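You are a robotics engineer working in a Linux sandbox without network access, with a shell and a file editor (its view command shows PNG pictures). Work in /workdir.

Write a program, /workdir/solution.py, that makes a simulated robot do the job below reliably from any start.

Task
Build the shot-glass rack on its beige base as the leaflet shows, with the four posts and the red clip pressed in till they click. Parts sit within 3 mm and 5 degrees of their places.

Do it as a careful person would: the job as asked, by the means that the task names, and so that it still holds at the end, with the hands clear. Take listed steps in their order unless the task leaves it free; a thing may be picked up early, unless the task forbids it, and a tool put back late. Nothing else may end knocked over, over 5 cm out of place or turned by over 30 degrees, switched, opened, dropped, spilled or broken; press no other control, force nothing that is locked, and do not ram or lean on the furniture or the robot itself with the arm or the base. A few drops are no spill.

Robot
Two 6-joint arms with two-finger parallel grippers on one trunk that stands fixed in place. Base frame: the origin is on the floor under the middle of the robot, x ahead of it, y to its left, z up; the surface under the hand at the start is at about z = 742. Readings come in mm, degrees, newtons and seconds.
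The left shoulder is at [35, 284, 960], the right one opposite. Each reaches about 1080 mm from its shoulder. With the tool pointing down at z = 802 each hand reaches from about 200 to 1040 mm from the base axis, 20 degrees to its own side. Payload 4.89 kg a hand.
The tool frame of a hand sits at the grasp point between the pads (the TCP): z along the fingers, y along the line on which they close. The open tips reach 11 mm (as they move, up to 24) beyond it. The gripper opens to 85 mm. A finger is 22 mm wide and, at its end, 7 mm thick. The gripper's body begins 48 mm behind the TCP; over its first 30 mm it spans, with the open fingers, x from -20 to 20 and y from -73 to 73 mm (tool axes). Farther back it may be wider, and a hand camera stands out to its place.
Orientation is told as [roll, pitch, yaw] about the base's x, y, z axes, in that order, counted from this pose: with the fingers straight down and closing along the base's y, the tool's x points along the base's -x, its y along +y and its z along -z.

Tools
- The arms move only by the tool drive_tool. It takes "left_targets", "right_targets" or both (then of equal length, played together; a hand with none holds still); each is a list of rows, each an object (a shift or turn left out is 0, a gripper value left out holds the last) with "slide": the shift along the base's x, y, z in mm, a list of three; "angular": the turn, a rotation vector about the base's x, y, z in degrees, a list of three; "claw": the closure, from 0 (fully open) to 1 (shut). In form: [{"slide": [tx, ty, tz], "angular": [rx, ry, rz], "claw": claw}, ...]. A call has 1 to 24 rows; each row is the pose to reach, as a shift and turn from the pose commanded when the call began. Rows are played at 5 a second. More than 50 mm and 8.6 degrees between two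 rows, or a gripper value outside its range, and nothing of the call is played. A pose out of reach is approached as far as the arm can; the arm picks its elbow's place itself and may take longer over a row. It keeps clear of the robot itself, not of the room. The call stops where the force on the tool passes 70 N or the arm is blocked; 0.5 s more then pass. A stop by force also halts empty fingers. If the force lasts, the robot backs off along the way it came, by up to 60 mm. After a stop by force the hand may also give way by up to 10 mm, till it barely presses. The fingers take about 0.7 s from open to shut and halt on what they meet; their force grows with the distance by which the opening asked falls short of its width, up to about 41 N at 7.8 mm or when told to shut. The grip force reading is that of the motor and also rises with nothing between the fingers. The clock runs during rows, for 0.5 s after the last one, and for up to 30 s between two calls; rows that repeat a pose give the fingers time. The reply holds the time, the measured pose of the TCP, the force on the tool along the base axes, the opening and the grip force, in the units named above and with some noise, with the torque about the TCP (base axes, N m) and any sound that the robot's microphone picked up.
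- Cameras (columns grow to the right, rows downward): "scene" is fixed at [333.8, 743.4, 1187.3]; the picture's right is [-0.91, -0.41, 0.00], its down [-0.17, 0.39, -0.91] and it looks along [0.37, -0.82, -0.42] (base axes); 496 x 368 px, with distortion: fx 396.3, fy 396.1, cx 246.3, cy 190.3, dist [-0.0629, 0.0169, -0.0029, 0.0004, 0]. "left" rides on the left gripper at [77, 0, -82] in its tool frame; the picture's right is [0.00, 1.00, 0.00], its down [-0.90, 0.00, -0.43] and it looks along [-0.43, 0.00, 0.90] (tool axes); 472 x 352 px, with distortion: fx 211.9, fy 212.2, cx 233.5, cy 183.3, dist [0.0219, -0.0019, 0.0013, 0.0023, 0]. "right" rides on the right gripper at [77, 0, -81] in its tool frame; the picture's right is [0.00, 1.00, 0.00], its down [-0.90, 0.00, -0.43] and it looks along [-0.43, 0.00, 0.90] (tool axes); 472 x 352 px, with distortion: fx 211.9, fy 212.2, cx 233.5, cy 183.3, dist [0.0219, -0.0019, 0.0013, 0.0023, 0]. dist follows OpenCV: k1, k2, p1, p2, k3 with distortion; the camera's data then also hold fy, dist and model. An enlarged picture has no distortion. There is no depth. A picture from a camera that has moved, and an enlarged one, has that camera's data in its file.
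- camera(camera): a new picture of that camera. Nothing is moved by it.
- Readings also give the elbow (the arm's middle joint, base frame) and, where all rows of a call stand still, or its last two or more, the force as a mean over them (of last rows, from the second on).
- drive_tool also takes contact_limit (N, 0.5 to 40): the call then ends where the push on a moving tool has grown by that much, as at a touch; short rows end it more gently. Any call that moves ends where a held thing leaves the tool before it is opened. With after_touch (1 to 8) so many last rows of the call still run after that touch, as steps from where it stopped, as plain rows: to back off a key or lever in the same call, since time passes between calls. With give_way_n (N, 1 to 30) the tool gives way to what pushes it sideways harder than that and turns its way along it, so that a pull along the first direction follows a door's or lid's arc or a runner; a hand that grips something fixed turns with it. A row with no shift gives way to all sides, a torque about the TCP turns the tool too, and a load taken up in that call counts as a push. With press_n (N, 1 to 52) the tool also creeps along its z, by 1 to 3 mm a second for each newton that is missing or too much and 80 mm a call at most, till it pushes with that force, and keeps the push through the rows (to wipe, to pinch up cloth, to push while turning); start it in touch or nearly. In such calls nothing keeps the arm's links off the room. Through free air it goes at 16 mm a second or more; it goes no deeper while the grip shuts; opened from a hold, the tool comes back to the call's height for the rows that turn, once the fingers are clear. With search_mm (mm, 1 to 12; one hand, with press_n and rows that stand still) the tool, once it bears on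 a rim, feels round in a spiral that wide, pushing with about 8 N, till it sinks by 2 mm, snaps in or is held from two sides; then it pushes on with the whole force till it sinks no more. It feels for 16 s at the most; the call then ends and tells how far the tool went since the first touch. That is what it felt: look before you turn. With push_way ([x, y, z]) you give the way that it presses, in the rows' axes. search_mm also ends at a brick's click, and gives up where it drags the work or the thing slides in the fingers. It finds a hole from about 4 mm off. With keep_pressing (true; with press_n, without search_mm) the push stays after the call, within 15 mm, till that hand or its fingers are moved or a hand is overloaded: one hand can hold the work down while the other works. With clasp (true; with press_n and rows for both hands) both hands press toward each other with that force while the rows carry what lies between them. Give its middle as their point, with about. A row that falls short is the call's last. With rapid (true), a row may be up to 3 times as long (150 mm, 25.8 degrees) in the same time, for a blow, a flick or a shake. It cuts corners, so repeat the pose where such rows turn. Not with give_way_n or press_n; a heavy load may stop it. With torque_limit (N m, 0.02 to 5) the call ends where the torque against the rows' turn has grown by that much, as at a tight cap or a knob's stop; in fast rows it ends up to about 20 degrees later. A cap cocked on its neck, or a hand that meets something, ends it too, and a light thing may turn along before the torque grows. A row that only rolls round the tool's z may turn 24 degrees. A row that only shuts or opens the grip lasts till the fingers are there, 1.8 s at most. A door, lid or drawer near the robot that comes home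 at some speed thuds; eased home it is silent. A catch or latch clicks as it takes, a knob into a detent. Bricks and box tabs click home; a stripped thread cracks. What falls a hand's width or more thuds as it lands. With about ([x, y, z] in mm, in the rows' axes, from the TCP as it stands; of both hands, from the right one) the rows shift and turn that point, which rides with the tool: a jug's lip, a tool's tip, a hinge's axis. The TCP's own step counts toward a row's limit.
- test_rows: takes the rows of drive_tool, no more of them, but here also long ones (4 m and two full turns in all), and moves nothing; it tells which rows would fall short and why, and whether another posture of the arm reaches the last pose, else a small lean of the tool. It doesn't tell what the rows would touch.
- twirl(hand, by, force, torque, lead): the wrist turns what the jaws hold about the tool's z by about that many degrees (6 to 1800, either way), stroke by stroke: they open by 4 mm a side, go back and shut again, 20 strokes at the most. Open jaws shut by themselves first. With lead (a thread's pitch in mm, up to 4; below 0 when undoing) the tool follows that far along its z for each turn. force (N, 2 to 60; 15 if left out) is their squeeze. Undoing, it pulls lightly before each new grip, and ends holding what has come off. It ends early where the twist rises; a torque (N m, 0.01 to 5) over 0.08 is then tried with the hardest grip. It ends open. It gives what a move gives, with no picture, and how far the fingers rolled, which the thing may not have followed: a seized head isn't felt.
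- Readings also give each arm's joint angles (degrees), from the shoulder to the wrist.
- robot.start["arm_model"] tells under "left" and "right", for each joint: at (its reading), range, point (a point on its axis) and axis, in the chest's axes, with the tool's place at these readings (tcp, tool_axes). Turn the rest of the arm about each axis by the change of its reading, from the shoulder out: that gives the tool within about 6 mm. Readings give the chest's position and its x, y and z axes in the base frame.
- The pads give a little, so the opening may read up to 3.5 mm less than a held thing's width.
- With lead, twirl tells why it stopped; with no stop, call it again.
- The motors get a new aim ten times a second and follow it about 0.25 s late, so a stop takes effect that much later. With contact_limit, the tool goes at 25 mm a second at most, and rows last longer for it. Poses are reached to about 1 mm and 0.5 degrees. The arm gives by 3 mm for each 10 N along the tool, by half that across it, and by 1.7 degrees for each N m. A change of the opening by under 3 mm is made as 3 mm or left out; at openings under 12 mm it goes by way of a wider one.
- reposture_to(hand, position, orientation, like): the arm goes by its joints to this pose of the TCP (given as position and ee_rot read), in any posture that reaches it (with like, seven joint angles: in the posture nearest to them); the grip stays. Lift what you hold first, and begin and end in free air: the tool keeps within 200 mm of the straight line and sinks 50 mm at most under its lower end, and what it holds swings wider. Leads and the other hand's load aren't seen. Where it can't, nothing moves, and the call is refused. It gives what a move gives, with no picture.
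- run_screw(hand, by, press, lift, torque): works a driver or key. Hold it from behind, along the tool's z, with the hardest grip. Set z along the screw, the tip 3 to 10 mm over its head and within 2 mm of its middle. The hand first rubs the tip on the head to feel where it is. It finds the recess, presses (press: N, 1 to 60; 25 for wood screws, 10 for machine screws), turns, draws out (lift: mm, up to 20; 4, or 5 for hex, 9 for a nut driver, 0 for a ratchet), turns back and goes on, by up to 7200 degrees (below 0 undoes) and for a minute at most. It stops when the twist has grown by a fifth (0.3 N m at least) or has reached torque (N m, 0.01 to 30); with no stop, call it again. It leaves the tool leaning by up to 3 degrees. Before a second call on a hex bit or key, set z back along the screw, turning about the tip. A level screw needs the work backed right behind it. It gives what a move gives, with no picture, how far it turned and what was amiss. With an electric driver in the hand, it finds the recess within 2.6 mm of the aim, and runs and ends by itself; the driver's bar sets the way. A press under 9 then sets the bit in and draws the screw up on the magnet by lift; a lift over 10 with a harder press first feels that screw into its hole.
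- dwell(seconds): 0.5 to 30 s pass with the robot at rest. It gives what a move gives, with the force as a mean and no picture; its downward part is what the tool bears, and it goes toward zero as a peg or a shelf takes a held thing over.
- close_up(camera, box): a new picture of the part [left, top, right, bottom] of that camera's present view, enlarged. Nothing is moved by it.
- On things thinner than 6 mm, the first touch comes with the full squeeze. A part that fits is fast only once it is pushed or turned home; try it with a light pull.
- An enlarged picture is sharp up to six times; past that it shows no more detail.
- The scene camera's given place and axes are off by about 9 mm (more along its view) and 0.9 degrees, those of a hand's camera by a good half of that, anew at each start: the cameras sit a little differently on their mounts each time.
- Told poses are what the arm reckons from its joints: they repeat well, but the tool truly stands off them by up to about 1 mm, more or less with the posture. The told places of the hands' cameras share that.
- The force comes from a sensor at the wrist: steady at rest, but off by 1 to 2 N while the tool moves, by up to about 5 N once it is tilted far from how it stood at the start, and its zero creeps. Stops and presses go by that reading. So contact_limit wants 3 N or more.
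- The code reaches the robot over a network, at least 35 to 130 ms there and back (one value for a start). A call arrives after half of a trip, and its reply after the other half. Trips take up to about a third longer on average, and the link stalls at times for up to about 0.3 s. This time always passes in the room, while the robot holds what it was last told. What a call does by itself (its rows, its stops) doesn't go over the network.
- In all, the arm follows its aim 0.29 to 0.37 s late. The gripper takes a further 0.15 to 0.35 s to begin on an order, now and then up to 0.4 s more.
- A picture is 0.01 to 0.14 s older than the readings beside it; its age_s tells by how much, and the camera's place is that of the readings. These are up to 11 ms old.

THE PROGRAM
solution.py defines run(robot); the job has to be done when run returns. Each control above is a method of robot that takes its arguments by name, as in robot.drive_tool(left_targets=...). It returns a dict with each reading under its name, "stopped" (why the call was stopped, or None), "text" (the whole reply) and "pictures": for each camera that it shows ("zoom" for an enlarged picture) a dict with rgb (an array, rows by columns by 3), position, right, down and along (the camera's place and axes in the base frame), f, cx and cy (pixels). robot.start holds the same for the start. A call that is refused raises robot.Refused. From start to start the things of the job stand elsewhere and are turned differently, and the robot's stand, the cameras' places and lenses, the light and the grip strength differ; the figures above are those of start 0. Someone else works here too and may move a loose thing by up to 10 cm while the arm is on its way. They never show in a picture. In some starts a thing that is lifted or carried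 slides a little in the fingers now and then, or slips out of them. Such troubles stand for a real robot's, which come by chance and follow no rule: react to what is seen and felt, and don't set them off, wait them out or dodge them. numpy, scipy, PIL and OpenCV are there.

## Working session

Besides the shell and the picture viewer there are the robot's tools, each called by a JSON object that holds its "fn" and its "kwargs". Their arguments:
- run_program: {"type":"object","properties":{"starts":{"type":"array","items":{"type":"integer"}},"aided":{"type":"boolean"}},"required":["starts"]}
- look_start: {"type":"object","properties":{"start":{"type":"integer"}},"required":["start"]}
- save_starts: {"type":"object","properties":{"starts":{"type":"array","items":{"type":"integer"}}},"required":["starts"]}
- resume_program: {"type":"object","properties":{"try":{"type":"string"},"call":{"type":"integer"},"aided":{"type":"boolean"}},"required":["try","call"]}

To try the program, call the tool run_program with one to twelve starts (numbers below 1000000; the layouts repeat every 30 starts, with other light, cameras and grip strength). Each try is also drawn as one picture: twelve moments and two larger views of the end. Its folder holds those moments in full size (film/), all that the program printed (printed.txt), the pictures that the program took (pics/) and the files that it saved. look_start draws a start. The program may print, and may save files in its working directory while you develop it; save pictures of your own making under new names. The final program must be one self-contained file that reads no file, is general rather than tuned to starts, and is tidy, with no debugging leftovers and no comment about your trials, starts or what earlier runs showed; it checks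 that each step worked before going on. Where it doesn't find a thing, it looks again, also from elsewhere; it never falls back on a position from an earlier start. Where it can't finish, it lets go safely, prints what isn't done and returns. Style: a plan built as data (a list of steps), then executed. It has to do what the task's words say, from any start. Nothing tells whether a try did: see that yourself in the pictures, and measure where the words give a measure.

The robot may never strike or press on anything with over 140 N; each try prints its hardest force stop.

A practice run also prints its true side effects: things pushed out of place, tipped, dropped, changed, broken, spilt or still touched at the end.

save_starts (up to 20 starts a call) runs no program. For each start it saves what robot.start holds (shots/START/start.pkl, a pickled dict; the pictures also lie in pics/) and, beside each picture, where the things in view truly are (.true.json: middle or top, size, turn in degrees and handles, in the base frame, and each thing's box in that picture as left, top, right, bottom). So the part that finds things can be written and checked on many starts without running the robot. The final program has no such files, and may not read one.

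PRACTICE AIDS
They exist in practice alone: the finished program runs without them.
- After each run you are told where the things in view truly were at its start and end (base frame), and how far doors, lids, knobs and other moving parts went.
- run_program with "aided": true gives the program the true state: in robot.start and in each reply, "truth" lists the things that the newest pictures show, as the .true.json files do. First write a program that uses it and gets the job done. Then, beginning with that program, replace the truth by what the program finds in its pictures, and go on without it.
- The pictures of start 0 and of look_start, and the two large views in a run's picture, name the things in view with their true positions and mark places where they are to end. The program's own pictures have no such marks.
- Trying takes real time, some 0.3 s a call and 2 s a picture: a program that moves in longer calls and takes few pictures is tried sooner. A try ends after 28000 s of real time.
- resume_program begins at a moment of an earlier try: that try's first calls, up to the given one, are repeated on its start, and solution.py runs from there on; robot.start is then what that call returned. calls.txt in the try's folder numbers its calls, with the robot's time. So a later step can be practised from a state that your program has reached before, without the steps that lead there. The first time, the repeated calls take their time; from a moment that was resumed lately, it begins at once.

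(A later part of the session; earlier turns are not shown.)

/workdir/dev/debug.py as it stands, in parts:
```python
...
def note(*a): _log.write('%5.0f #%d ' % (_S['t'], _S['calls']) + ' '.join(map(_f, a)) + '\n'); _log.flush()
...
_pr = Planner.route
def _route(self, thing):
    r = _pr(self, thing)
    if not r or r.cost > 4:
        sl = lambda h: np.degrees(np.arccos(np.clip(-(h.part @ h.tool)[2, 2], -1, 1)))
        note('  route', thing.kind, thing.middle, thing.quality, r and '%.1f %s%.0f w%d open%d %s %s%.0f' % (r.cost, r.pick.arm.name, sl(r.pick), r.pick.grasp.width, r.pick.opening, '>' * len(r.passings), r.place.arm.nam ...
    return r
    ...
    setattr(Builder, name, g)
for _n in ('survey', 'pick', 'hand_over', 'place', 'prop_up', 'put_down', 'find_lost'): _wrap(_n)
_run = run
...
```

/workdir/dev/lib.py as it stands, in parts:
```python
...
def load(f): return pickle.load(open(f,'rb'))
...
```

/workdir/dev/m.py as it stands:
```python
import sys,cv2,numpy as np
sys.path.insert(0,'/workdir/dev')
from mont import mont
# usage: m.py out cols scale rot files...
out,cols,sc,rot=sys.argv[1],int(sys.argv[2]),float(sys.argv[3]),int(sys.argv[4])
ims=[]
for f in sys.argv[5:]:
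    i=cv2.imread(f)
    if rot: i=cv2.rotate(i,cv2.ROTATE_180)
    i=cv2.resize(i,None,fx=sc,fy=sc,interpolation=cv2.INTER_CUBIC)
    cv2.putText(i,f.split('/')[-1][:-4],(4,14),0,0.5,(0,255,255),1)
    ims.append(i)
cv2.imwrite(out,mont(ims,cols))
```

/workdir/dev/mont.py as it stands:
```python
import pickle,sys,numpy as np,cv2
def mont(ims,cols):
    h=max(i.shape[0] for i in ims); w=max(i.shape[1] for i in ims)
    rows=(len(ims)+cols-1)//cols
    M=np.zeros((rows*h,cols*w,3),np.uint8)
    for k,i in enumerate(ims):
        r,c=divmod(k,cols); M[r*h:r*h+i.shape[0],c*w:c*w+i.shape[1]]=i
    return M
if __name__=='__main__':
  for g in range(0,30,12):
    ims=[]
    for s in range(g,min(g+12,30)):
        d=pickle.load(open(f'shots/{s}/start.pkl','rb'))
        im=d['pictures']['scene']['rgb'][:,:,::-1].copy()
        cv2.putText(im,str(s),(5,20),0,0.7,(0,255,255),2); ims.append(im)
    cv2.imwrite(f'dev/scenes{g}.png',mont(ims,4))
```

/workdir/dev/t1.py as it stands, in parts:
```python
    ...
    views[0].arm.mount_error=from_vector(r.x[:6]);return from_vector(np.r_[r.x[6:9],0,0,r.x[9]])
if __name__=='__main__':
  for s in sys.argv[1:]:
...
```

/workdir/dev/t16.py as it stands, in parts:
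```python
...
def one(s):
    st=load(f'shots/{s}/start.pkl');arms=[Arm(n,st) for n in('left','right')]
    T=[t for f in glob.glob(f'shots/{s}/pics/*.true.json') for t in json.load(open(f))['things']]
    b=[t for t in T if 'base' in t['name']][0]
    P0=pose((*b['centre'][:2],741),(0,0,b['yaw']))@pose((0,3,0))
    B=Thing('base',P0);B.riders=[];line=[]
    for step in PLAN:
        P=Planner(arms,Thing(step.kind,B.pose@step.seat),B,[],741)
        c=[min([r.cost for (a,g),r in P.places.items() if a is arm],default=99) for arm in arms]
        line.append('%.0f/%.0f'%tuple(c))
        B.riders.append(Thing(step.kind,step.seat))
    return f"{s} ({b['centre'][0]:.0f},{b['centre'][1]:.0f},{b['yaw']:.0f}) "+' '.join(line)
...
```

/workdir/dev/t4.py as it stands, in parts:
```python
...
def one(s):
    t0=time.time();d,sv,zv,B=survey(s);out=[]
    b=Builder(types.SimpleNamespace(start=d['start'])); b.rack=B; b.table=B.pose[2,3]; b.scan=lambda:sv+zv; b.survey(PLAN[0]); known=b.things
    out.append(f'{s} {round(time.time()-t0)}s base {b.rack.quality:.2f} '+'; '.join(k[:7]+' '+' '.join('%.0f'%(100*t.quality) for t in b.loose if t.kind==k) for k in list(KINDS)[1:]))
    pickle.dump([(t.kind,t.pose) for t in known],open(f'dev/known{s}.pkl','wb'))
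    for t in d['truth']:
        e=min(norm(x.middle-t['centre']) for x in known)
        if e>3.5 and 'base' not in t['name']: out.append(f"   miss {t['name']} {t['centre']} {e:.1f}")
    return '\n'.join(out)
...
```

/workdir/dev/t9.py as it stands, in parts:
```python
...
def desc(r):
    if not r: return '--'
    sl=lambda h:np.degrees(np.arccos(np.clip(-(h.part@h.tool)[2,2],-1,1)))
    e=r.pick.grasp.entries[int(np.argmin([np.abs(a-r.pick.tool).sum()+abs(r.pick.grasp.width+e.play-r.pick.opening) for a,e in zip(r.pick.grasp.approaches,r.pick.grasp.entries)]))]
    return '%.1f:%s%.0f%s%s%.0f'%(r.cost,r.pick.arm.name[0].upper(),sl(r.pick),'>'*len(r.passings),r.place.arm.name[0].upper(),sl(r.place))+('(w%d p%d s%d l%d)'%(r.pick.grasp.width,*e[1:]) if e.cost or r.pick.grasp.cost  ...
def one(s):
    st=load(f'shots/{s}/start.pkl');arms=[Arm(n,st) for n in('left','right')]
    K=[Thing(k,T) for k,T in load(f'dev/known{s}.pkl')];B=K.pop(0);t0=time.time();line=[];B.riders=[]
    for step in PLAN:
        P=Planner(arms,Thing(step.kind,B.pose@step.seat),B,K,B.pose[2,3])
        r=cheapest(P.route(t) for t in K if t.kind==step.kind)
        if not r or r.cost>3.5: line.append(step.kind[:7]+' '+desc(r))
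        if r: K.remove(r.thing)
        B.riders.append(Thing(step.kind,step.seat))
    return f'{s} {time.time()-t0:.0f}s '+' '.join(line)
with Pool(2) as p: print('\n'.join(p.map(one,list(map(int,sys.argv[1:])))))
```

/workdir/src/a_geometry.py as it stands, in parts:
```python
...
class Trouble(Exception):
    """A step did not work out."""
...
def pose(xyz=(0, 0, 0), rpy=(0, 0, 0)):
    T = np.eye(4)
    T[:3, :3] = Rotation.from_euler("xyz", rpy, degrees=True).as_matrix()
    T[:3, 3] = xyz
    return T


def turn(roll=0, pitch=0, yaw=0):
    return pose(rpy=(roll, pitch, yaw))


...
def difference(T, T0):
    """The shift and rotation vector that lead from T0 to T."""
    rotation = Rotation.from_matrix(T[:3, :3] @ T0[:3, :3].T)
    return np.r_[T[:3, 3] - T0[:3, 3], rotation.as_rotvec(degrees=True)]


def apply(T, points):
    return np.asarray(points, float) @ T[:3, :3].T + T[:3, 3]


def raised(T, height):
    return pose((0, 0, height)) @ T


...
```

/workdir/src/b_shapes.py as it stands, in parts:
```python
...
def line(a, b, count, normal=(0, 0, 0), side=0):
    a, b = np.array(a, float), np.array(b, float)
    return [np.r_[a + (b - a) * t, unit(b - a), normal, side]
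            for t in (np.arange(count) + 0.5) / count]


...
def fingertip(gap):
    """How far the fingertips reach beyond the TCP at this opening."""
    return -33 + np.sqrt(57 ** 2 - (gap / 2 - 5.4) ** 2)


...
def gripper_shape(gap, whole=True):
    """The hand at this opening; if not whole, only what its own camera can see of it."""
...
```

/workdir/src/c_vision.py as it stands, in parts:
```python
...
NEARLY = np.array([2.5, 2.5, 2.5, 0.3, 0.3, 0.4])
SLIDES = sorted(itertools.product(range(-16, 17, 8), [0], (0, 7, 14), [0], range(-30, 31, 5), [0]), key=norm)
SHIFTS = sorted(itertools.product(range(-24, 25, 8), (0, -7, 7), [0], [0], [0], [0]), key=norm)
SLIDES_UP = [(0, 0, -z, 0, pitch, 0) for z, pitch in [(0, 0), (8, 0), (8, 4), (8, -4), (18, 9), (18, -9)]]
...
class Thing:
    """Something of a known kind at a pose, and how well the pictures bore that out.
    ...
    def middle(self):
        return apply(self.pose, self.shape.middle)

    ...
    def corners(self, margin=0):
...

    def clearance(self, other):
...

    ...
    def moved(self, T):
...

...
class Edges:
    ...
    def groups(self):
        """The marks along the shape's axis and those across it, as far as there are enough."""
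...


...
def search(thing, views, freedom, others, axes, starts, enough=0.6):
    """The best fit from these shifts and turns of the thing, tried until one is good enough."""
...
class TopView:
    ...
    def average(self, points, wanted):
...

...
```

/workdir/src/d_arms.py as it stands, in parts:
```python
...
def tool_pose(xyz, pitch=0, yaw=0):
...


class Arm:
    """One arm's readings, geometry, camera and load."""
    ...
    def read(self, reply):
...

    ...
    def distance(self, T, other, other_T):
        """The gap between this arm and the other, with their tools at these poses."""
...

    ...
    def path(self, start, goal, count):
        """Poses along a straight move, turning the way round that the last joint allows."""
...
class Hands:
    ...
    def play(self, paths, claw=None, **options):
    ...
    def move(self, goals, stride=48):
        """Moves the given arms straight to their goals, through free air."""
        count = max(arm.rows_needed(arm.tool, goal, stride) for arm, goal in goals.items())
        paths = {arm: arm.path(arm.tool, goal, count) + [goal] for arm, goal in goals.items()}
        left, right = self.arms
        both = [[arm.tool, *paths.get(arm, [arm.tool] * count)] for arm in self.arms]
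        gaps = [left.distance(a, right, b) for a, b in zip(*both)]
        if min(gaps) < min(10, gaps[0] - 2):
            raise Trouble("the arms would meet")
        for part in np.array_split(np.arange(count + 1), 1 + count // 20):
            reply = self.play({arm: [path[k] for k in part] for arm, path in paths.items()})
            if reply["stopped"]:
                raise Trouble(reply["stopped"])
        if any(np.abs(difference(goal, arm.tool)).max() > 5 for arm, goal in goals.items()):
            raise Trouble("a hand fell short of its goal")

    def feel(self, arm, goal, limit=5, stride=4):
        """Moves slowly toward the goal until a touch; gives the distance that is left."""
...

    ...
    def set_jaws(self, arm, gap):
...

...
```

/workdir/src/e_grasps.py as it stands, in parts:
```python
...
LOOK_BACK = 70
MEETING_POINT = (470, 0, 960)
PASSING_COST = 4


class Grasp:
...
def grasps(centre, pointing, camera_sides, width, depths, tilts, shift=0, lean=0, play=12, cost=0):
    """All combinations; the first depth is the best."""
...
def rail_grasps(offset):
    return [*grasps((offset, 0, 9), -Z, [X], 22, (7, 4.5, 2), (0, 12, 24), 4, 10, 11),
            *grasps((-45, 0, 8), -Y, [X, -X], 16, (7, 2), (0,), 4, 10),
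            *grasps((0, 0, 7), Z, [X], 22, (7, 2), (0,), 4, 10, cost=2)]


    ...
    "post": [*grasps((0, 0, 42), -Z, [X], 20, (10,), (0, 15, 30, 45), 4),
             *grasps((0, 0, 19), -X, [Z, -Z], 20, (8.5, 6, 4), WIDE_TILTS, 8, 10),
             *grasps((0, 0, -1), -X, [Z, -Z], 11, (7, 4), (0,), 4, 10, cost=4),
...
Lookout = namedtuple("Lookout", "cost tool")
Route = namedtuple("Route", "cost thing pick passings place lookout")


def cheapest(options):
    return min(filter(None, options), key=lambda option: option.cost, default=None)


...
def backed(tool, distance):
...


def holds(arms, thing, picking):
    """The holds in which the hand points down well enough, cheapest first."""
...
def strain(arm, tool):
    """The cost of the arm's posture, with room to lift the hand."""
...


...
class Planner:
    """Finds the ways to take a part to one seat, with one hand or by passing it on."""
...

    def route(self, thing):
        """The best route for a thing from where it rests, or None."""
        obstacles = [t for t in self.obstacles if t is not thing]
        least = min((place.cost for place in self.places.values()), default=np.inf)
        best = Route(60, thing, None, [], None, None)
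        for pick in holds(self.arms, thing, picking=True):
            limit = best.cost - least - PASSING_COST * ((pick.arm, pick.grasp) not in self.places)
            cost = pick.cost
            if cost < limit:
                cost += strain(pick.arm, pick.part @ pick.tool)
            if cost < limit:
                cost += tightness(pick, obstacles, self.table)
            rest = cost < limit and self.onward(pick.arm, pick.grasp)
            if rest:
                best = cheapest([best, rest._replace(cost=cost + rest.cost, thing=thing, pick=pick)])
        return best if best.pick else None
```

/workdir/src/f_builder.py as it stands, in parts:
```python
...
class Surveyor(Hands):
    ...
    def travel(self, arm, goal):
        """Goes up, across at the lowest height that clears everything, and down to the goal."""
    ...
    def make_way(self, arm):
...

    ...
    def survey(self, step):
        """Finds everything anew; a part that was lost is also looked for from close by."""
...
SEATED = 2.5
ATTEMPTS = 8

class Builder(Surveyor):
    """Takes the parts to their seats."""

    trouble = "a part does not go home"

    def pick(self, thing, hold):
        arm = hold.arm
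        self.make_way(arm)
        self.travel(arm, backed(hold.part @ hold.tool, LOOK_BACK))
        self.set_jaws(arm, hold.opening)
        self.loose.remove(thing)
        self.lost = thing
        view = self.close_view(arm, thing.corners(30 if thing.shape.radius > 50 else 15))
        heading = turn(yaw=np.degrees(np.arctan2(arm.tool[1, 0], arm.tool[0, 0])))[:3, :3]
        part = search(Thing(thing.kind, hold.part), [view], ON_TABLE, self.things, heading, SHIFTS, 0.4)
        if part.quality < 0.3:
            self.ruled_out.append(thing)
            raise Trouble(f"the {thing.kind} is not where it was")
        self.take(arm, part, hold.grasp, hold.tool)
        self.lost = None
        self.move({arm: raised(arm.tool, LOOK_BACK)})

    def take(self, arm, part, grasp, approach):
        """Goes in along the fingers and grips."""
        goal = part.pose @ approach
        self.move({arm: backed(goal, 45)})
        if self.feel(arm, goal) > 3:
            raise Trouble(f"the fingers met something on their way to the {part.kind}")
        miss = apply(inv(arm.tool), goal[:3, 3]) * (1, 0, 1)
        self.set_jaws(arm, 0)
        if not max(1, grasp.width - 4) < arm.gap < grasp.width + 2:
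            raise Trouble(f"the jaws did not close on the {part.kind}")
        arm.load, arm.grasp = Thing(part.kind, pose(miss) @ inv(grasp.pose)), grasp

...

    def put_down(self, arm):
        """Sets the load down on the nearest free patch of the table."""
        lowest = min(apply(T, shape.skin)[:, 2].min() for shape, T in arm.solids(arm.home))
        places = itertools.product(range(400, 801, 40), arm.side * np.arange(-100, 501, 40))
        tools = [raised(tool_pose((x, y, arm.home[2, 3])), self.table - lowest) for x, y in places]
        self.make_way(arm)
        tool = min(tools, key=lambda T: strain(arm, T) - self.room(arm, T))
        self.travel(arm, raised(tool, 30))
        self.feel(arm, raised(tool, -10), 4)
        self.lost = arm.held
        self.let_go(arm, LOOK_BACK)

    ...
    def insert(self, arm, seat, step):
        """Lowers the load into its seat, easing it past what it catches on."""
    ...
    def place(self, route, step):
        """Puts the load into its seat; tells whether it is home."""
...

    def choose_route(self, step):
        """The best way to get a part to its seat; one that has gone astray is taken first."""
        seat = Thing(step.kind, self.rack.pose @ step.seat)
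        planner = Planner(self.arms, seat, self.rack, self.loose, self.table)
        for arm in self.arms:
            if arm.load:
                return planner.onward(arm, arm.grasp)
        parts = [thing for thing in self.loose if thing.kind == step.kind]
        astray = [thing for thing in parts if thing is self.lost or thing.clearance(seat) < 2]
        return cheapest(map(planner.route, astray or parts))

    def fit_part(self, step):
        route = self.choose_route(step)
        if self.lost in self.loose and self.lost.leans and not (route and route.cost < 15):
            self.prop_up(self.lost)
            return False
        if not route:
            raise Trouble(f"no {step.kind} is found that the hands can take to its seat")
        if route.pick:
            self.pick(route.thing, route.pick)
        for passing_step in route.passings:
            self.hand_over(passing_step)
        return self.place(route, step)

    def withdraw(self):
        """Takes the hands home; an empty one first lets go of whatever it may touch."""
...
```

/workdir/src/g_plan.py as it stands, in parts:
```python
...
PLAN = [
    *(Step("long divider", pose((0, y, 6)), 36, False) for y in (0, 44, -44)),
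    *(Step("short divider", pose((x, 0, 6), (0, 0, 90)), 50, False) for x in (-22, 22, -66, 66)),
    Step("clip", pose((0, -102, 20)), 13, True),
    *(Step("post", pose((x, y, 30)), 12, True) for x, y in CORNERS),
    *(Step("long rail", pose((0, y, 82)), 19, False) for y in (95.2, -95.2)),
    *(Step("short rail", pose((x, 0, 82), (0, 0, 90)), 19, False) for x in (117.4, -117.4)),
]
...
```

View /tmp/a.png

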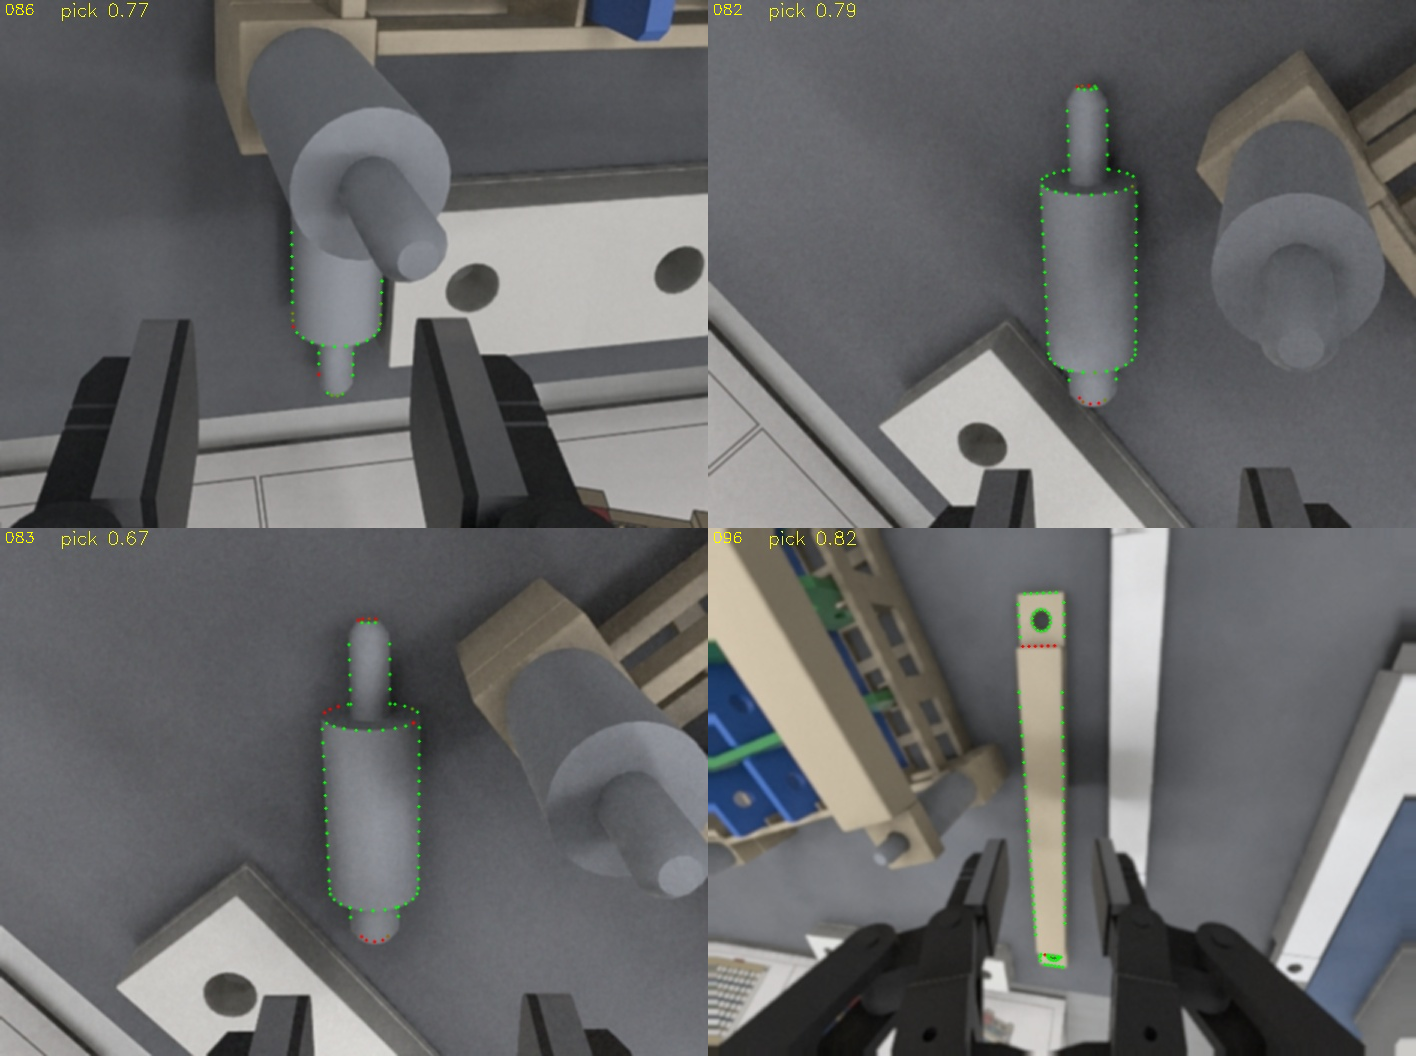

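```bash
cd /workdir && python3 dev/m.py /tmp/a.png 1 1 0 runs/013_start8/fits/052.jpg runs/013_start8/fits/053.jpg; grep -h -A3 "hand_over" runs/013_*/log.txt | grep "measure_load" | awk '{print $5,$7,$8,$9,$10,$11,$12,$13,$14}' | sort | head -40
```

```text
clip 0.40 [ 0.8 -0.6 3. 0.1 -30.8 -0.1]
clip 0.45 [-2.7 0.6 1. 0.2 26.8 -0.1] 
clip 0.57 [-1.8 0.6 -0. -0.2 -0.2 -0. ]
clip 0.58 [-2. 0.4 0.6 -0.1 -0.3 0.1] 
clip 0.61 [-2.3 0.1 0.3 -0. -0.3 -0.1] 
clip 0.62 [ 0.3 -0.1 -1.3 0.1 0.3 0.1]
clip 0.63 [-0.1 0.4 -0.2 0.3 0.1 0.7] 
clip 0.71 [-0.5 0.6 -1.4 -0.1 0.2 0.1] 
post 0.52 [ 3.2 0.2 -2.4 -0. -5.2 0.1]
post 0.54 [ 4. 0.5 1.7 0. 1.1 -0.4]
post 0.57 [ 1.2 -0.1 -1.3 -0. -5.5 0.1]
post 0.57 [-1. 0. 0.3 -0. -1.3 0.8] 
post 0.58 [ 0.4 0.8 -0.3 0. 0.3 0.2]
post 0.58 [-0.9 0.7 -0.7 0. -0. -0.2] 
post 0.58 [-1.4 0.6 1.2 -0. -0.4 0.1] 
post 0.61 [-0.5 0.3 0.1 -0. -0.3 0.8] 
post 0.63 [ 0.4 0.1 -0.3 0. -0.1 -0.2]
post 0.63 [ 3.9 0.1 1.2 -0. 0.3 -0.4]
post 0.63 [-0.1 0.5 -0.7 0. 0.1 0.3] 
post 0.64 [ 2.8 0. -0.8 -0. 4.5 -0.1]
post 0.66 [ 0.2 0.3 -0.1 -0. 0.2 -0.
post 0.66 [-0.5 0.7 -0.1 -0. 0.1 -0. ]
post 0.71 [-0.1 -0. 0.2 -0. -0.3 0.6] 
post 0.72 [ 0.3 -0.3 -0.4 -0.1 0.1 -0.3]
post 0.75 [ 1.2 0.4 -0.4 -0. -0.5 0.1]
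post 0.76 [-0.5 0.1 -0. -0. 0. -0.1] 
post 0.78 [-0.3 0.1 0.1 -0. -0.4 0. ]
post 0.79 [-1.1 0. -0.1 -0. -0.3 0. ]
post 0.79 [-3. -0.1 -1.3 -0. -0.1 0.1] 
```

View /tmp/a.png

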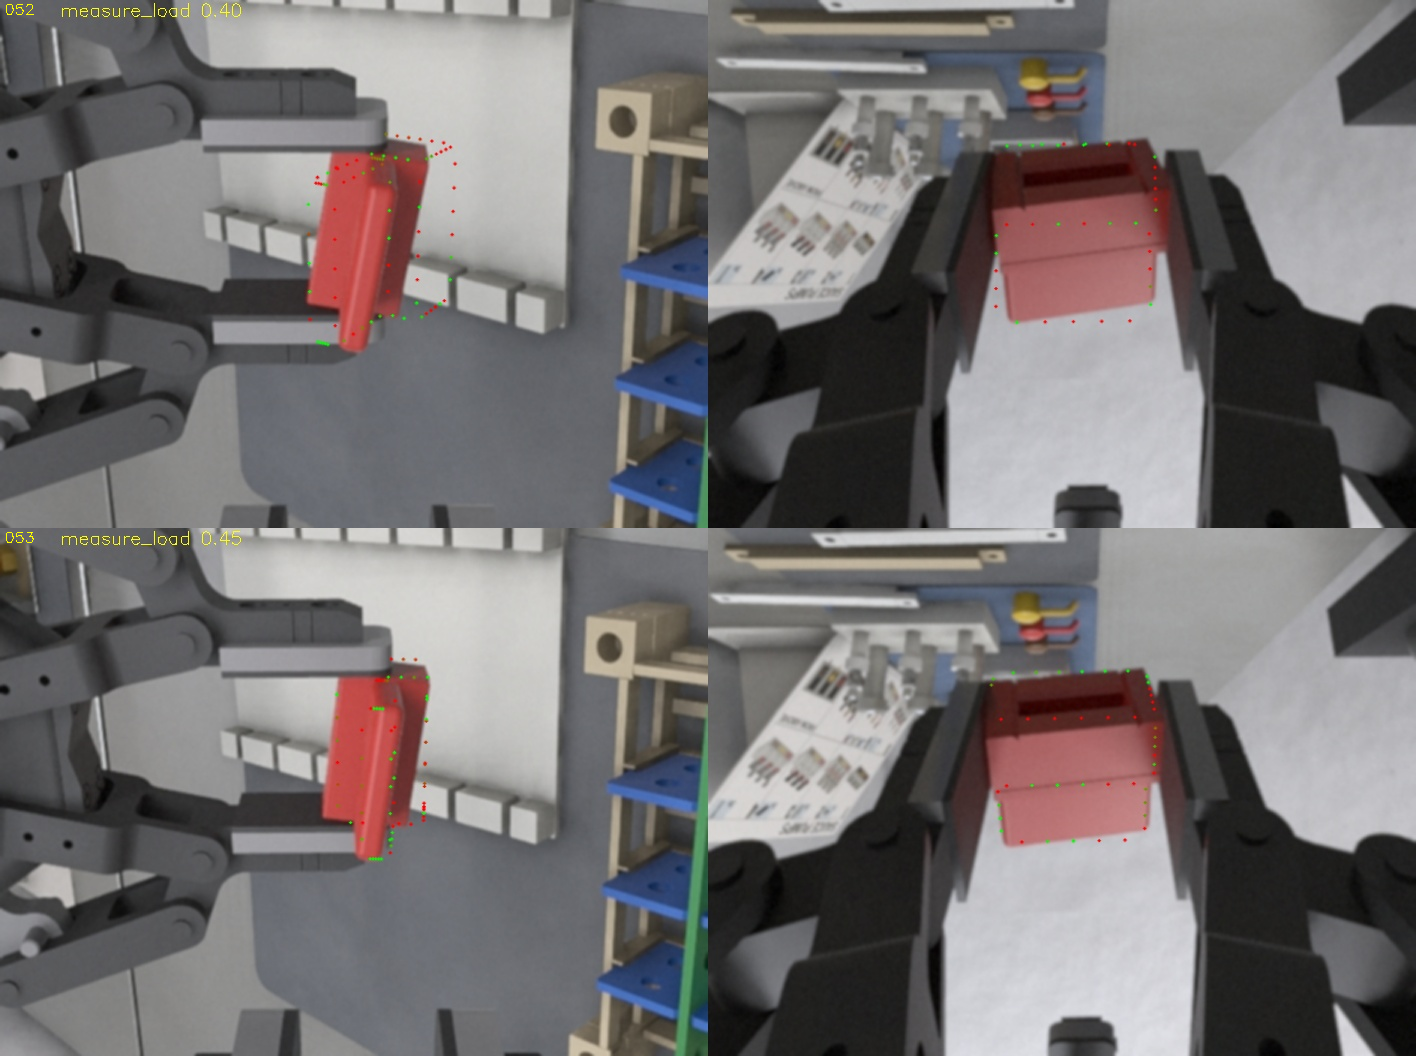

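```bash
cd /workdir && cat > dev/getknown.py <<'E'
import glob,pickle,re,os
for f in sorted(glob.glob('/workdir/runs/*_start*/scan0.pkl')):
    run,s=map(int,re.search(r'runs/(\d+)_start(\d+)',f).groups())
    if run>=13 or (run==12 and not os.path.exists(f'/workdir/dev/known{s%30}.pkl')):
        pickle.dump(pickle.load(open(f,'rb'))['known'],open(f'/workdir/dev/known{s%30}.pkl','wb'))
print(sorted(int(re.search(r'known(\d+)',f).group(1)) for f in glob.glob('/workdir/dev/known*.pkl')))
E
python3 dev/getknown.py; cat > dev/t17.py <<'E'
from lib import *
from multiprocessing import Pool
def desc(r):
    if not r: return '--'
    sl=lambda h:np.degrees(np.arccos(np.clip(-(h.part@h.tool)[2,2],-1,1)))
    e=r.pick.grasp.entries[int(np.argmin([np.abs(a-r.pick.tool).sum()+abs(r.pick.grasp.width+e.play-r.pick.opening) for a,e in zip(r.pick.grasp.approaches,r.pick.grasp.entries)]))]
    return '%.1f:%s%.0f%s%s%.0f'%(r.cost,r.pick.arm.name[0].upper(),sl(r.pick),'>'*len(r.passings),r.place.arm.name[0].upper(),sl(r.place))+('(w%d p%d s%d l%d)'%(r.pick.grasp.width,*e[1:]) if e.cost or r.pick.grasp.cost else '')
def one(s):
    st=load(f'shots/{s}/start.pkl');arms=[Arm(n,st) for n in('left','right')]
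    K=[Thing(k,T) for k,T in load(f'dev/known{s}.pkl')];B=K.pop(0);t0=time.time();line=[]
    kinds=[p.kind for p in PLAN]
    for kind in ['clip','post','long rail','short rail']:
        first=kinds.index(kind);last=len(kinds)-1-kinds[::-1].index(kind)
        for t in [t for t in K if t.kind==kind]:
            out=[]
            for n in (last,first):
                B.riders=[Thing(p.kind,p.seat) for p in PLAN[:n]]
                L=[x for x in K if x is t or x.kind not in kinds[:n]]
                r=Planner(arms,Thing(kind,B.pose@PLAN[n].seat),B,L,B.pose[2,3]).route(t);out.append(r)
                if r and r.cost-4*len(r.passings)<6: break
            else: line.append(f'   {kind} {t.middle.round()} last {desc(out[0])} first {desc(out[1])}')
    return f'{s} {time.time()-t0:.0f}s\n'+'\n'.join(line)
if __name__=='__main__':
  with Pool(2) as p: print('\n'.join(x for x in p.map(one,list(map(int,sys.argv[1:])),1) if x.count('last')))
E
time python3 dev/t17.py 0 1 2 3 4 5 6 7 8 9 12 14 16 17 18 19
```

```text
[0, 1, 2, 3, 4, 5, 6, 7, 8, 9, 12, 14, 16, 17, 18, 19]
2 16s
   post [787. 292. 751.] last 10.6:L12>R0(w20 p12 s-8 l0) first 10.9:L12>R0(w20 p12 s-8 l0)
3 24s
   post [745. -86. 751.] last 14.3:L0>>L0(w8 p12 s0 l0) first 14.5:L0>>L0(w8 p12 s0 l0)
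   post [734. 214. 751.] last 10.8:L0>R0(w11 p12 s0 l0) first 10.6:L0>R0(w11 p12 s0 l0)
4 12s
   long rail [713. 270. 748.] last 58.5:L10L0(w22 p11 s4 l10) first 45.3:L24L24(w22 p11 s4 l0)
6 22s
   post [741. 140. 751.] last 15.8:L0>R0(w11 p12 s2 l0) first 15.6:L0>R0(w11 p12 s2 l0)
   short rail [676. 356. 749.] last 7.6:L10L0(w22 p11 s-4 l-10) first 7.8:L10L0(w22 p11 s-4 l-10)
8 9s
   clip [ 824. -197.  751.] last 10.9:R10>L0(w35 p12 s0 l-10) first 10.9:R10>L0(w35 p12 s0 l-10)
14 19s
   post [753. 284. 751.] last 20.3:L20>R0(w11 p12 s4 l10) first 21.9:L10>R0(w11 p12 s-4 l-10)
17 27s
   post [736.  71. 751.] last 27.9:R10>L0(w20 p12 s-8 l-10) first 25.6:R12>L0(w20 p12 s-8 l0)
18 20s
   post [779.  82. 751.] last 15.1:L0>>L0(w8 p12 s-2 l0) first 15.3:L0>>L0(w8 p12 s-2 l0)
19 29s
   post [ 695. -120.  751.] last 21.5:R10>L0(w20 p12 s8 l10) first 16.6:R10>>R0(w8 p12 s0 l-10)
real	2m13.145s
user	4m0.633s
sys	0m0.148s
```

```bash
cd /workdir && python3 - <<'E'
def sub(p,*pairs):
    s=open(p).read()
    for a,b in pairs:
        assert s.count(a)==1,(p,a,s.count(a))
        s=s.replace(a,b)
    open(p,'w').write(s)
sub('src/d_arms.py',('''        """Moves the given arms straight to their goals, through free air."""
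        count =''','''        """Moves the given arms straight to their goals, through free air, and checks that they arrive."""
        for _ in range(2):
            self.head_for(goals, stride)
            if all(np.abs(difference(goal, arm.tool)).max() < 5 for arm, goal in goals.items()):
                return
        raise Trouble("a hand fell short of its goal")

    def head_for(self, goals, stride):
        count ='''),
('''        if any(np.abs(difference(goal, arm.tool)).max() > 5 for arm, goal in goals.items()):
            raise Trouble("a hand fell short of its goal")
''',''))
sub('src/c_vision.py',('''SLIDES = sorted(itertools.product(range(-16, 17, 8), [0], (0, 7, 14), [0], range(-30, 31, 5), [0]), key=norm)
''','''SLIDES = sorted([*itertools.product(range(-16, 17, 8), [0], (0, 7, 14), [0], range(-30, 31, 5), [0]),
                 *((0, 0, 0, roll, 0, 0) for roll in (-10, -5, 5, 10))], key=norm)
'''))
sub('src/e_grasps.py',
('''            *grasps((-45, 0, 8), -Y''','''            *grasps((offset + 40, 0, 9), -Z, [X], 22, (7, 3), (0, 12), 4, 0, 11, cost=3),
            *grasps((offset - 65, 0, 9), -Z, [X], 22, (7, 3), (0, 12), 4, 0, 11, cost=3),
            *grasps((-45, 0, 8), -Y'''),
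('WIDE_TILTS, 8, 10)','WIDE_TILTS, 5.5, 10)'),
('PASSING_COST = 4\n','PASSING_COST = 4\nDRAGGING_COST = 2\n'),
('''Route = namedtuple("Route", "cost thing pick passings place lookout")
''','''Route = namedtuple("Route", "cost thing pick passings place lookout")
# The shut fingertips bear on a part's top at this tool pose and draw it along the stroke.
Drag = namedtuple("Drag", "cost arm tool stroke")
'''),
('''    def route(self, thing):
        """The best route for a thing from where it rests, or None."""''','''    def route(self, thing, shift=(0, 0, 0)):
        """The best route for a thing from where it rests, or from a shifted place; or None."""'''),
('holds(self.arms, thing, picking=True)','holds(self.arms, thing.moved(pose(shift)), picking=True)'),
('''        return best if best.pick else None
''','''        return best if best.pick else None

    def drags(self, thing):
        """The ways to drag a part that lies flat; their costs include the route from there."""
        obstacles = [t for t in self.obstacles if t is not thing]
        skin = apply(thing.pose, thing.shape.skin)
        if np.ptp(skin[:, 2]) > 26:
            return
        top = skin[skin[:, 2] > skin[:, 2].max() - 2].mean(0)
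        x, y, _ = thing.pose[:3, thing.shape.axis]
        for angle in (0, 90, 180, 270):
            yaw = np.degrees(np.arctan2(y, x)) + angle
            way, rolls = turn(yaw=yaw)[:3, 0], thing.kind == "post" and angle % 180 > 0
            start, stroke, shift = (top - 7 * way, 28 * way, 14 * way) if rolls else (top, 35 * way, 35 * way)
            gaps = [min(map(thing.moved(pose(t * shift)).clearance, obstacles)) for t in np.linspace(0, 1, 5)]
            route = min(gaps) > min(gaps[0], 4) - 0.7 and self.route(thing, shift)
            for arm, twist in itertools.product(self.arms, range(0, 360, 180 if rolls else 45)) if route else []:
                tool = backed(tool_pose(start, 0, yaw + twist), fingertip(0))
                ends = tool, pose(stroke) @ tool
                room = min(gripper_shape(0).clearance(T, t.shape, t.pose) for T in ends
                           for t in obstacles if t.corners()[:, 2].max() > top[2])
                if room > 3:
                    cost = max(strain(arm, T) for T in ends) + 4 / room - gaps[-1] / 30 + 2 * (not rolls)
                    yield Drag(DRAGGING_COST + cost + route.cost, arm, tool, stroke)
'''))
sub('src/f_builder.py',
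('''ATTEMPTS = 8''','''EASY = 5
ATTEMPTS = 10'''),
('''    trouble = "a part does not go home"
''','''    trouble = "a part does not go home"
    balked = False
'''),
('''        self.take(arm, part, hold.grasp, hold.tool)
        self.lost = None
''','''        self.take(arm, part, hold.grasp, hold.tool)
        self.lost = None
'''),
('''        if self.feel(arm, goal) > 3:
''','''        self.balked = self.feel(arm, goal) > 3
        if self.balked:
'''),
('''    def put_down(self, arm):''','''    def drag(self, drag):
        """Draws a hemmed-in part into the open under the shut fingertips."""
        arm, self.balked = drag.arm, False
        self.make_way(arm)
        self.set_jaws(arm, 0)
        self.travel(arm, raised(drag.tool, 15))
        if self.feel(arm, raised(drag.tool, -5), 3, stride=2) > 1.5:
            goal = pose(drag.stroke) @ arm.tool
            self.play({arm: arm.path(arm.tool, goal, 18) + [goal] * 2}, press_n=4, push_way=[0, 0, -1])
        self.move({arm: raised(arm.tool, LOOK_BACK)})

    def put_down(self, arm):'''),
('''    def choose_route(self, step):
        """The best way to get a part to its seat; one that has gone astray is taken first."""''',
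'''    def choose(self, step):
        """The best route to the seat, or a drag that frees a part for it; or None.

        A part that has gone astray is taken first, then one that the growing rack would hem in.
        """'''),
('''        return cheapest(map(planner.route, astray or parts))
''','''        near = [t for t in parts if self.rack.shape.distance(apply(inv(self.rack.pose), [t.middle]))[0] < 80]
        for group in [astray] if astray else [near, parts]:
            route = cheapest(map(planner.route, group))
            if route and self.balked:
                route = route._replace(cost=route.cost + 10)
            if route and route.cost < EASY + PASSING_COST * len(route.passings):
                return route
            best = cheapest([route, *(drag for thing in group for drag in planner.drags(thing))])
            if best:
                return best
        return None
'''),
('''        route = self.choose_route(step)
''','''        route = self.choose(step)
'''),
('''        if route.pick:
''','''        if isinstance(route, Drag):
            self.drag(route)
            self.withdraw()
            self.survey(step)
            return False
        if route.pick:
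'''))
sub('dev/debug.py',("def _route(self, thing):\n    r = _pr(self, thing)","def _route(self, thing, *a):\n    r = _pr(self, thing, *a)"),("note('  route', thing.kind,","note('  route', *a, thing.kind,"),("'prop_up', 'put_down'","'prop_up', 'drag', 'put_down'"))
E
cat > dev/t9.py <<'E'
from lib import *
from t17 import desc
from multiprocessing import Pool
def one(s):
    st=load(f'shots/{s}/start.pkl');b=Builder(types.SimpleNamespace(start=st))
    K=[Thing(k,T) for k,T in load(f'dev/known{s}.pkl')];b.rack=K.pop(0);b.loose=K;b.table=b.rack.pose[2,3];t0=time.time();line=[]
    for step in PLAN:
        for k in range(4):
            r=b.choose(step)
            if not isinstance(r,Drag): break
            t=min(K,key=lambda t:norm(t.middle[:2]-r.tool[:2,3]));rolls=norm(r.stroke)<30
            line.append('DRAG %s %.1f %s %s'%(t.kind,r.cost,'roll' if rolls else 'slide',t.middle[:2].round()))
            K[K.index(t)]=t.moved(pose(r.stroke*(.5 if rolls else 1)))
        if isinstance(r,Drag): line.append('ENDLESS');break
        if not r or r.cost-4*len(r.passings)>4.5: line.append(step.kind[:7]+' '+desc(r))
        if r: K.remove(r.thing)
        b.rack.riders+=(Thing(step.kind,step.seat),)
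    return f'{s} {time.time()-t0:.0f}s '+'; '.join(line)
if __name__=='__main__':
  with Pool(2) as p: print('\n'.join(p.map(one,list(map(int,sys.argv[1:])),1)))
E
time python3 dev/t9.py 0 1 2 3 4 5 6 7 8 9 12 14 16 17 18 19
```

```text
0 18s 
1 19s 
2 35s post 9.1:L10>R0(w20 p12 s0 l10); DRAG post 11.0 roll [787. 292.]
3 41s DRAG post 8.9 roll [745. -86.]; DRAG post 8.9 roll [734. 214.]
4 27s post 9.1:L10>R0(w20 p12 s0 l10); long ra 5.1:L0L0(w22 p11 s0 l0)
5 18s clip 9.1:R0>L0
6 32s post 15.4:L0>R0(w11 p12 s2 l0); short r 7.6:L10L0(w22 p11 s-4 l-10)
7 23s clip 8.6:R0>L0; long ra 5.3:L10L0(w22 p11 s0 l10)
8 21s clip 10.9:R10>L0(w35 p12 s0 l-10)
9 18s clip 8.8:R0>L0
12 18s clip 8.9:L0>R0
14 27s clip 9.5:R0>L0; post 20.4:L20>R15(w11 p12 s4 l10)
16 19s clip 9.4:R0>L0(w35 p12 s-2 l0)
17 43s post 35.1:L0>R0(w20 p12 s-5 l0)
18 29s clip 8.7:R0>L0; DRAG post 13.7 slide [779.  82.]; post 8.9:L0>R0(w20 p12 s-5 l0)
19 48s DRAG post 10.2 roll [ 695. -120.]; long ra 5.0:L10L0(w22 p11 s0 l10)
real	3m58.936s
user	7m14.095s
sys	0m0.176s
```

```bash
cd /workdir && cat > dev/sub.py <<'E'
def sub(p,*pairs):
    s=open(p).read()
    for a,b in pairs:
        assert s.count(a)==1,(p,a,s.count(a))
        s=s.replace(a,b)
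    open(p,'w').write(s)
E
python3 - <<'E'
import sys; sys.path.insert(0,'/workdir/dev')
from sub import sub
sub('/workdir/src/e_grasps.py',('''        top = skin[skin[:, 2] > skin[:, 2].max() - 2].mean(0)
''','''        height = skin[:, 2].max()
        top = np.r_[np.average(skin[:, :2], 0, np.maximum(skin[:, 2] - height + 6, 0)), height]
'''),("t.corners()[:, 2].max() > top[2])","t.corners()[:, 2].max() > height)"))
E
cat > dev/t18.py <<'E'
from lib import *
ims=[]
for s,xy in [(17,(736,71)),(14,(753,284)),(6,(741,140)),(18,(779,82)),(19,(695,-120)),(2,(787,292))]:
    st=load(f'shots/{s}/start.pkl');arms=[Arm(n,st) for n in('left','right')]
    K=[Thing(k,T) for k,T in load(f'dev/known{s}.pkl')];B=K.pop(0);B.riders=[Thing(p.kind,p.seat) for p in PLAN[:8]]
    K=[k for k in K if 'divider'!=k.kind.split()[-1] and k.kind!='clip']
    t=min(K,key=lambda t:norm(t.middle[:2]-xy));obs=[k for k in B.pieces+K if k is not t]
    im=np.full((480,480,3),255,np.uint8)
    for k in obs+[t]:
        for p in apply(k.pose,k.shape.skin):
            q=(240-(p[1]-xy[1])*2,240-(p[0]-xy[0])*2);cv2.circle(im,tuple(map(int,q)),2,(0,0,255) if k is t else (int(min(255,(p[2]-741)*3)),100,0),-1)
    ims.append(im)
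    x,y,_=t.pose[:3,2]
    print(s,[(o.kind,round(t.clearance(o),1)) for o in obs if t.clearance(o)<29])
    for a in (0,90,180,270):
        way=turn(yaw=np.degrees(np.arctan2(y,x))+a)[:3,0];sh=way*(14 if a%180 else 35)
        print('  ',a,way[:2],np.array([min(map(t.moved(pose(u*sh)).clearance,obs)) for u in np.linspace(0,1,5)]))
    P=Planner(arms,Thing('post',B.pose@PLAN[8].seat),B,K,B.pose[2,3])
    print('  ',[(round(d.cost,1),d.arm.name,d.stroke[:2].round()) for d in P.drags(t)])
cv2.imwrite('/tmp/a.png',np.vstack([np.hstack(ims[:3]),np.hstack(ims[3:])]))
E
python3 dev/t18.py | cut -c1-300
```

```text
17 [('base', np.float64(3.2)), ('leaflet', np.float64(20.4)), ('post holder', np.float64(0.8))]
   0 [1.   0.01] [  0.81   0.69   0.75  -3.44 -10.87]
   90 [-0.01  1.  ] [ 0.81 -2.69 -6.19 -8.5  -8.5 ]
   180 [-1.   -0.01] [ 0.81 -2.98 -3.37 -7.85 -7.32]
   270 [ 0.01 -1.  ] [0.81 3.21 3.25 3.32 3.38]
   [(np.float64(11.4), 'left', array([  0., -28.])), (np.float64(11.5), 'left', array([  0., -28.])), (np.float64(11.7), 'right', array([  0., -28.])), (np.float64(11.4), 'right', array([  0., -28.]))]
14 [('leaflet', np.float64(12.0)), ('post holder', np.float64(3.0)), ('long rail', np.float64(11.5))]
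   0 [-0.96  0.29] [3.04 3.04 4.83 3.82 1.32]
   90 [-0.29 -0.96] [ 3.04 -0.38 -3.72 -6.71 -7.46]
   180 [ 0.96 -0.29] [  3.04   3.04  -2.68  -9.92 -16.46]
   270 [0.29 0.96] [ 3.04  6.49  4.84  1.44 -0.42]
   []
6 [('base', np.float64(21.5)), ('leaflet', np.float64(16.1)), ('post holder', np.float64(7.2)), ('long rail', np.float64(6.9))]
   0 [-0.97  0.23] [ 6.95  4.76  2.8   0.85 -1.11]
   90 [-0.23 -0.97] [ 6.95  3.75  0.34 -1.72 -4.63]
   180 [ 0.97 -0.23] [  6.95   7.28   0.8   -6.57 -13.38]
   270 [0.23 0.97] [ 6.95  3.86  0.68 -2.63 -4.88]
   []
18 [('leaflet', np.float64(26.9)), ('long rail', np.float64(15.4)), ('post holder', np.float64(2.7))]
   0 [-1.   0.1] [2.7  3.55 4.4  5.25 9.66]
   90 [-0.1 -1. ] [ 2.7  -0.79 -4.27 -7.75 -8.5 ]
   180 [ 1.  -0.1] [ 2.7   1.84  1.81  1.81 -5.14]
   270 [0.1 1. ] [2.7  6.18 8.4  4.91 1.43]
   [(np.float64(inf), 'left', array([-35.,   3.])), (np.float64(14.5), 'left', array([-35.,   3.])), (np.float64(14.3), 'left', array([-35.,   3.])), (np.float64(14.1), 'left', array([-35.,   3.])), (np.float64(14.0), 'left', array([-35.,   3.])), (np.float64(14.2), 'left', array([-35.,   3.])), (np
19 [('base', np.float64(19.9)), ('post', np.float64(27.7)), ('post holder', np.float64(4.3))]
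   0 [-0.62 -0.79] [ 4.32  9.72 14.49  8.91  1.11]
   90 [ 0.79 -0.62] [ 4.32  1.57 -1.19 -3.94 -6.69]
   180 [0.62 0.79] [ 4.32 -1.08 -6.48 -8.71 -8.71]
   270 [-0.79  0.62] [ 4.32  7.07  9.83 10.03  6.56]
   [(np.float64(inf), 'left', array([-22.,  17.])), (np.float64(10.5), 'left', array([-22.,  17.])), (np.float64(10.9), 'right', array([-22.,  17.])), (np.float64(10.6), 'right', array([-22.,  17.]))]
2 [('leaflet', np.float64(0.5)), ('post holder', np.float64(20.8))]
   0 [ 0.36 -0.93] [  0.48  -1.95  -4.7   -7.44 -10.1 ]
   90 [0.93 0.36] [  0.48  -2.02  -4.85  -7.67 -10.27]
   180 [-0.36  0.93] [ 0.48  3.55  6.3   9.11 12.08]
   270 [-0.93 -0.36] [0.48 3.59 6.45 9.33 6.88]
   [(np.float64(12.7), 'left', array([-13.,  33.])), (np.float64(12.7), 'left', array([-13.,  33.])), (np.float64(inf), 'right', array([-13.,  33.])), (np.float64(inf), 'right', array([-13.,  33.])), (np.float64(11.2), 'left', array([-26., -10.])), (np.float64(inf), 'right', array([-26., -10.]))]
```

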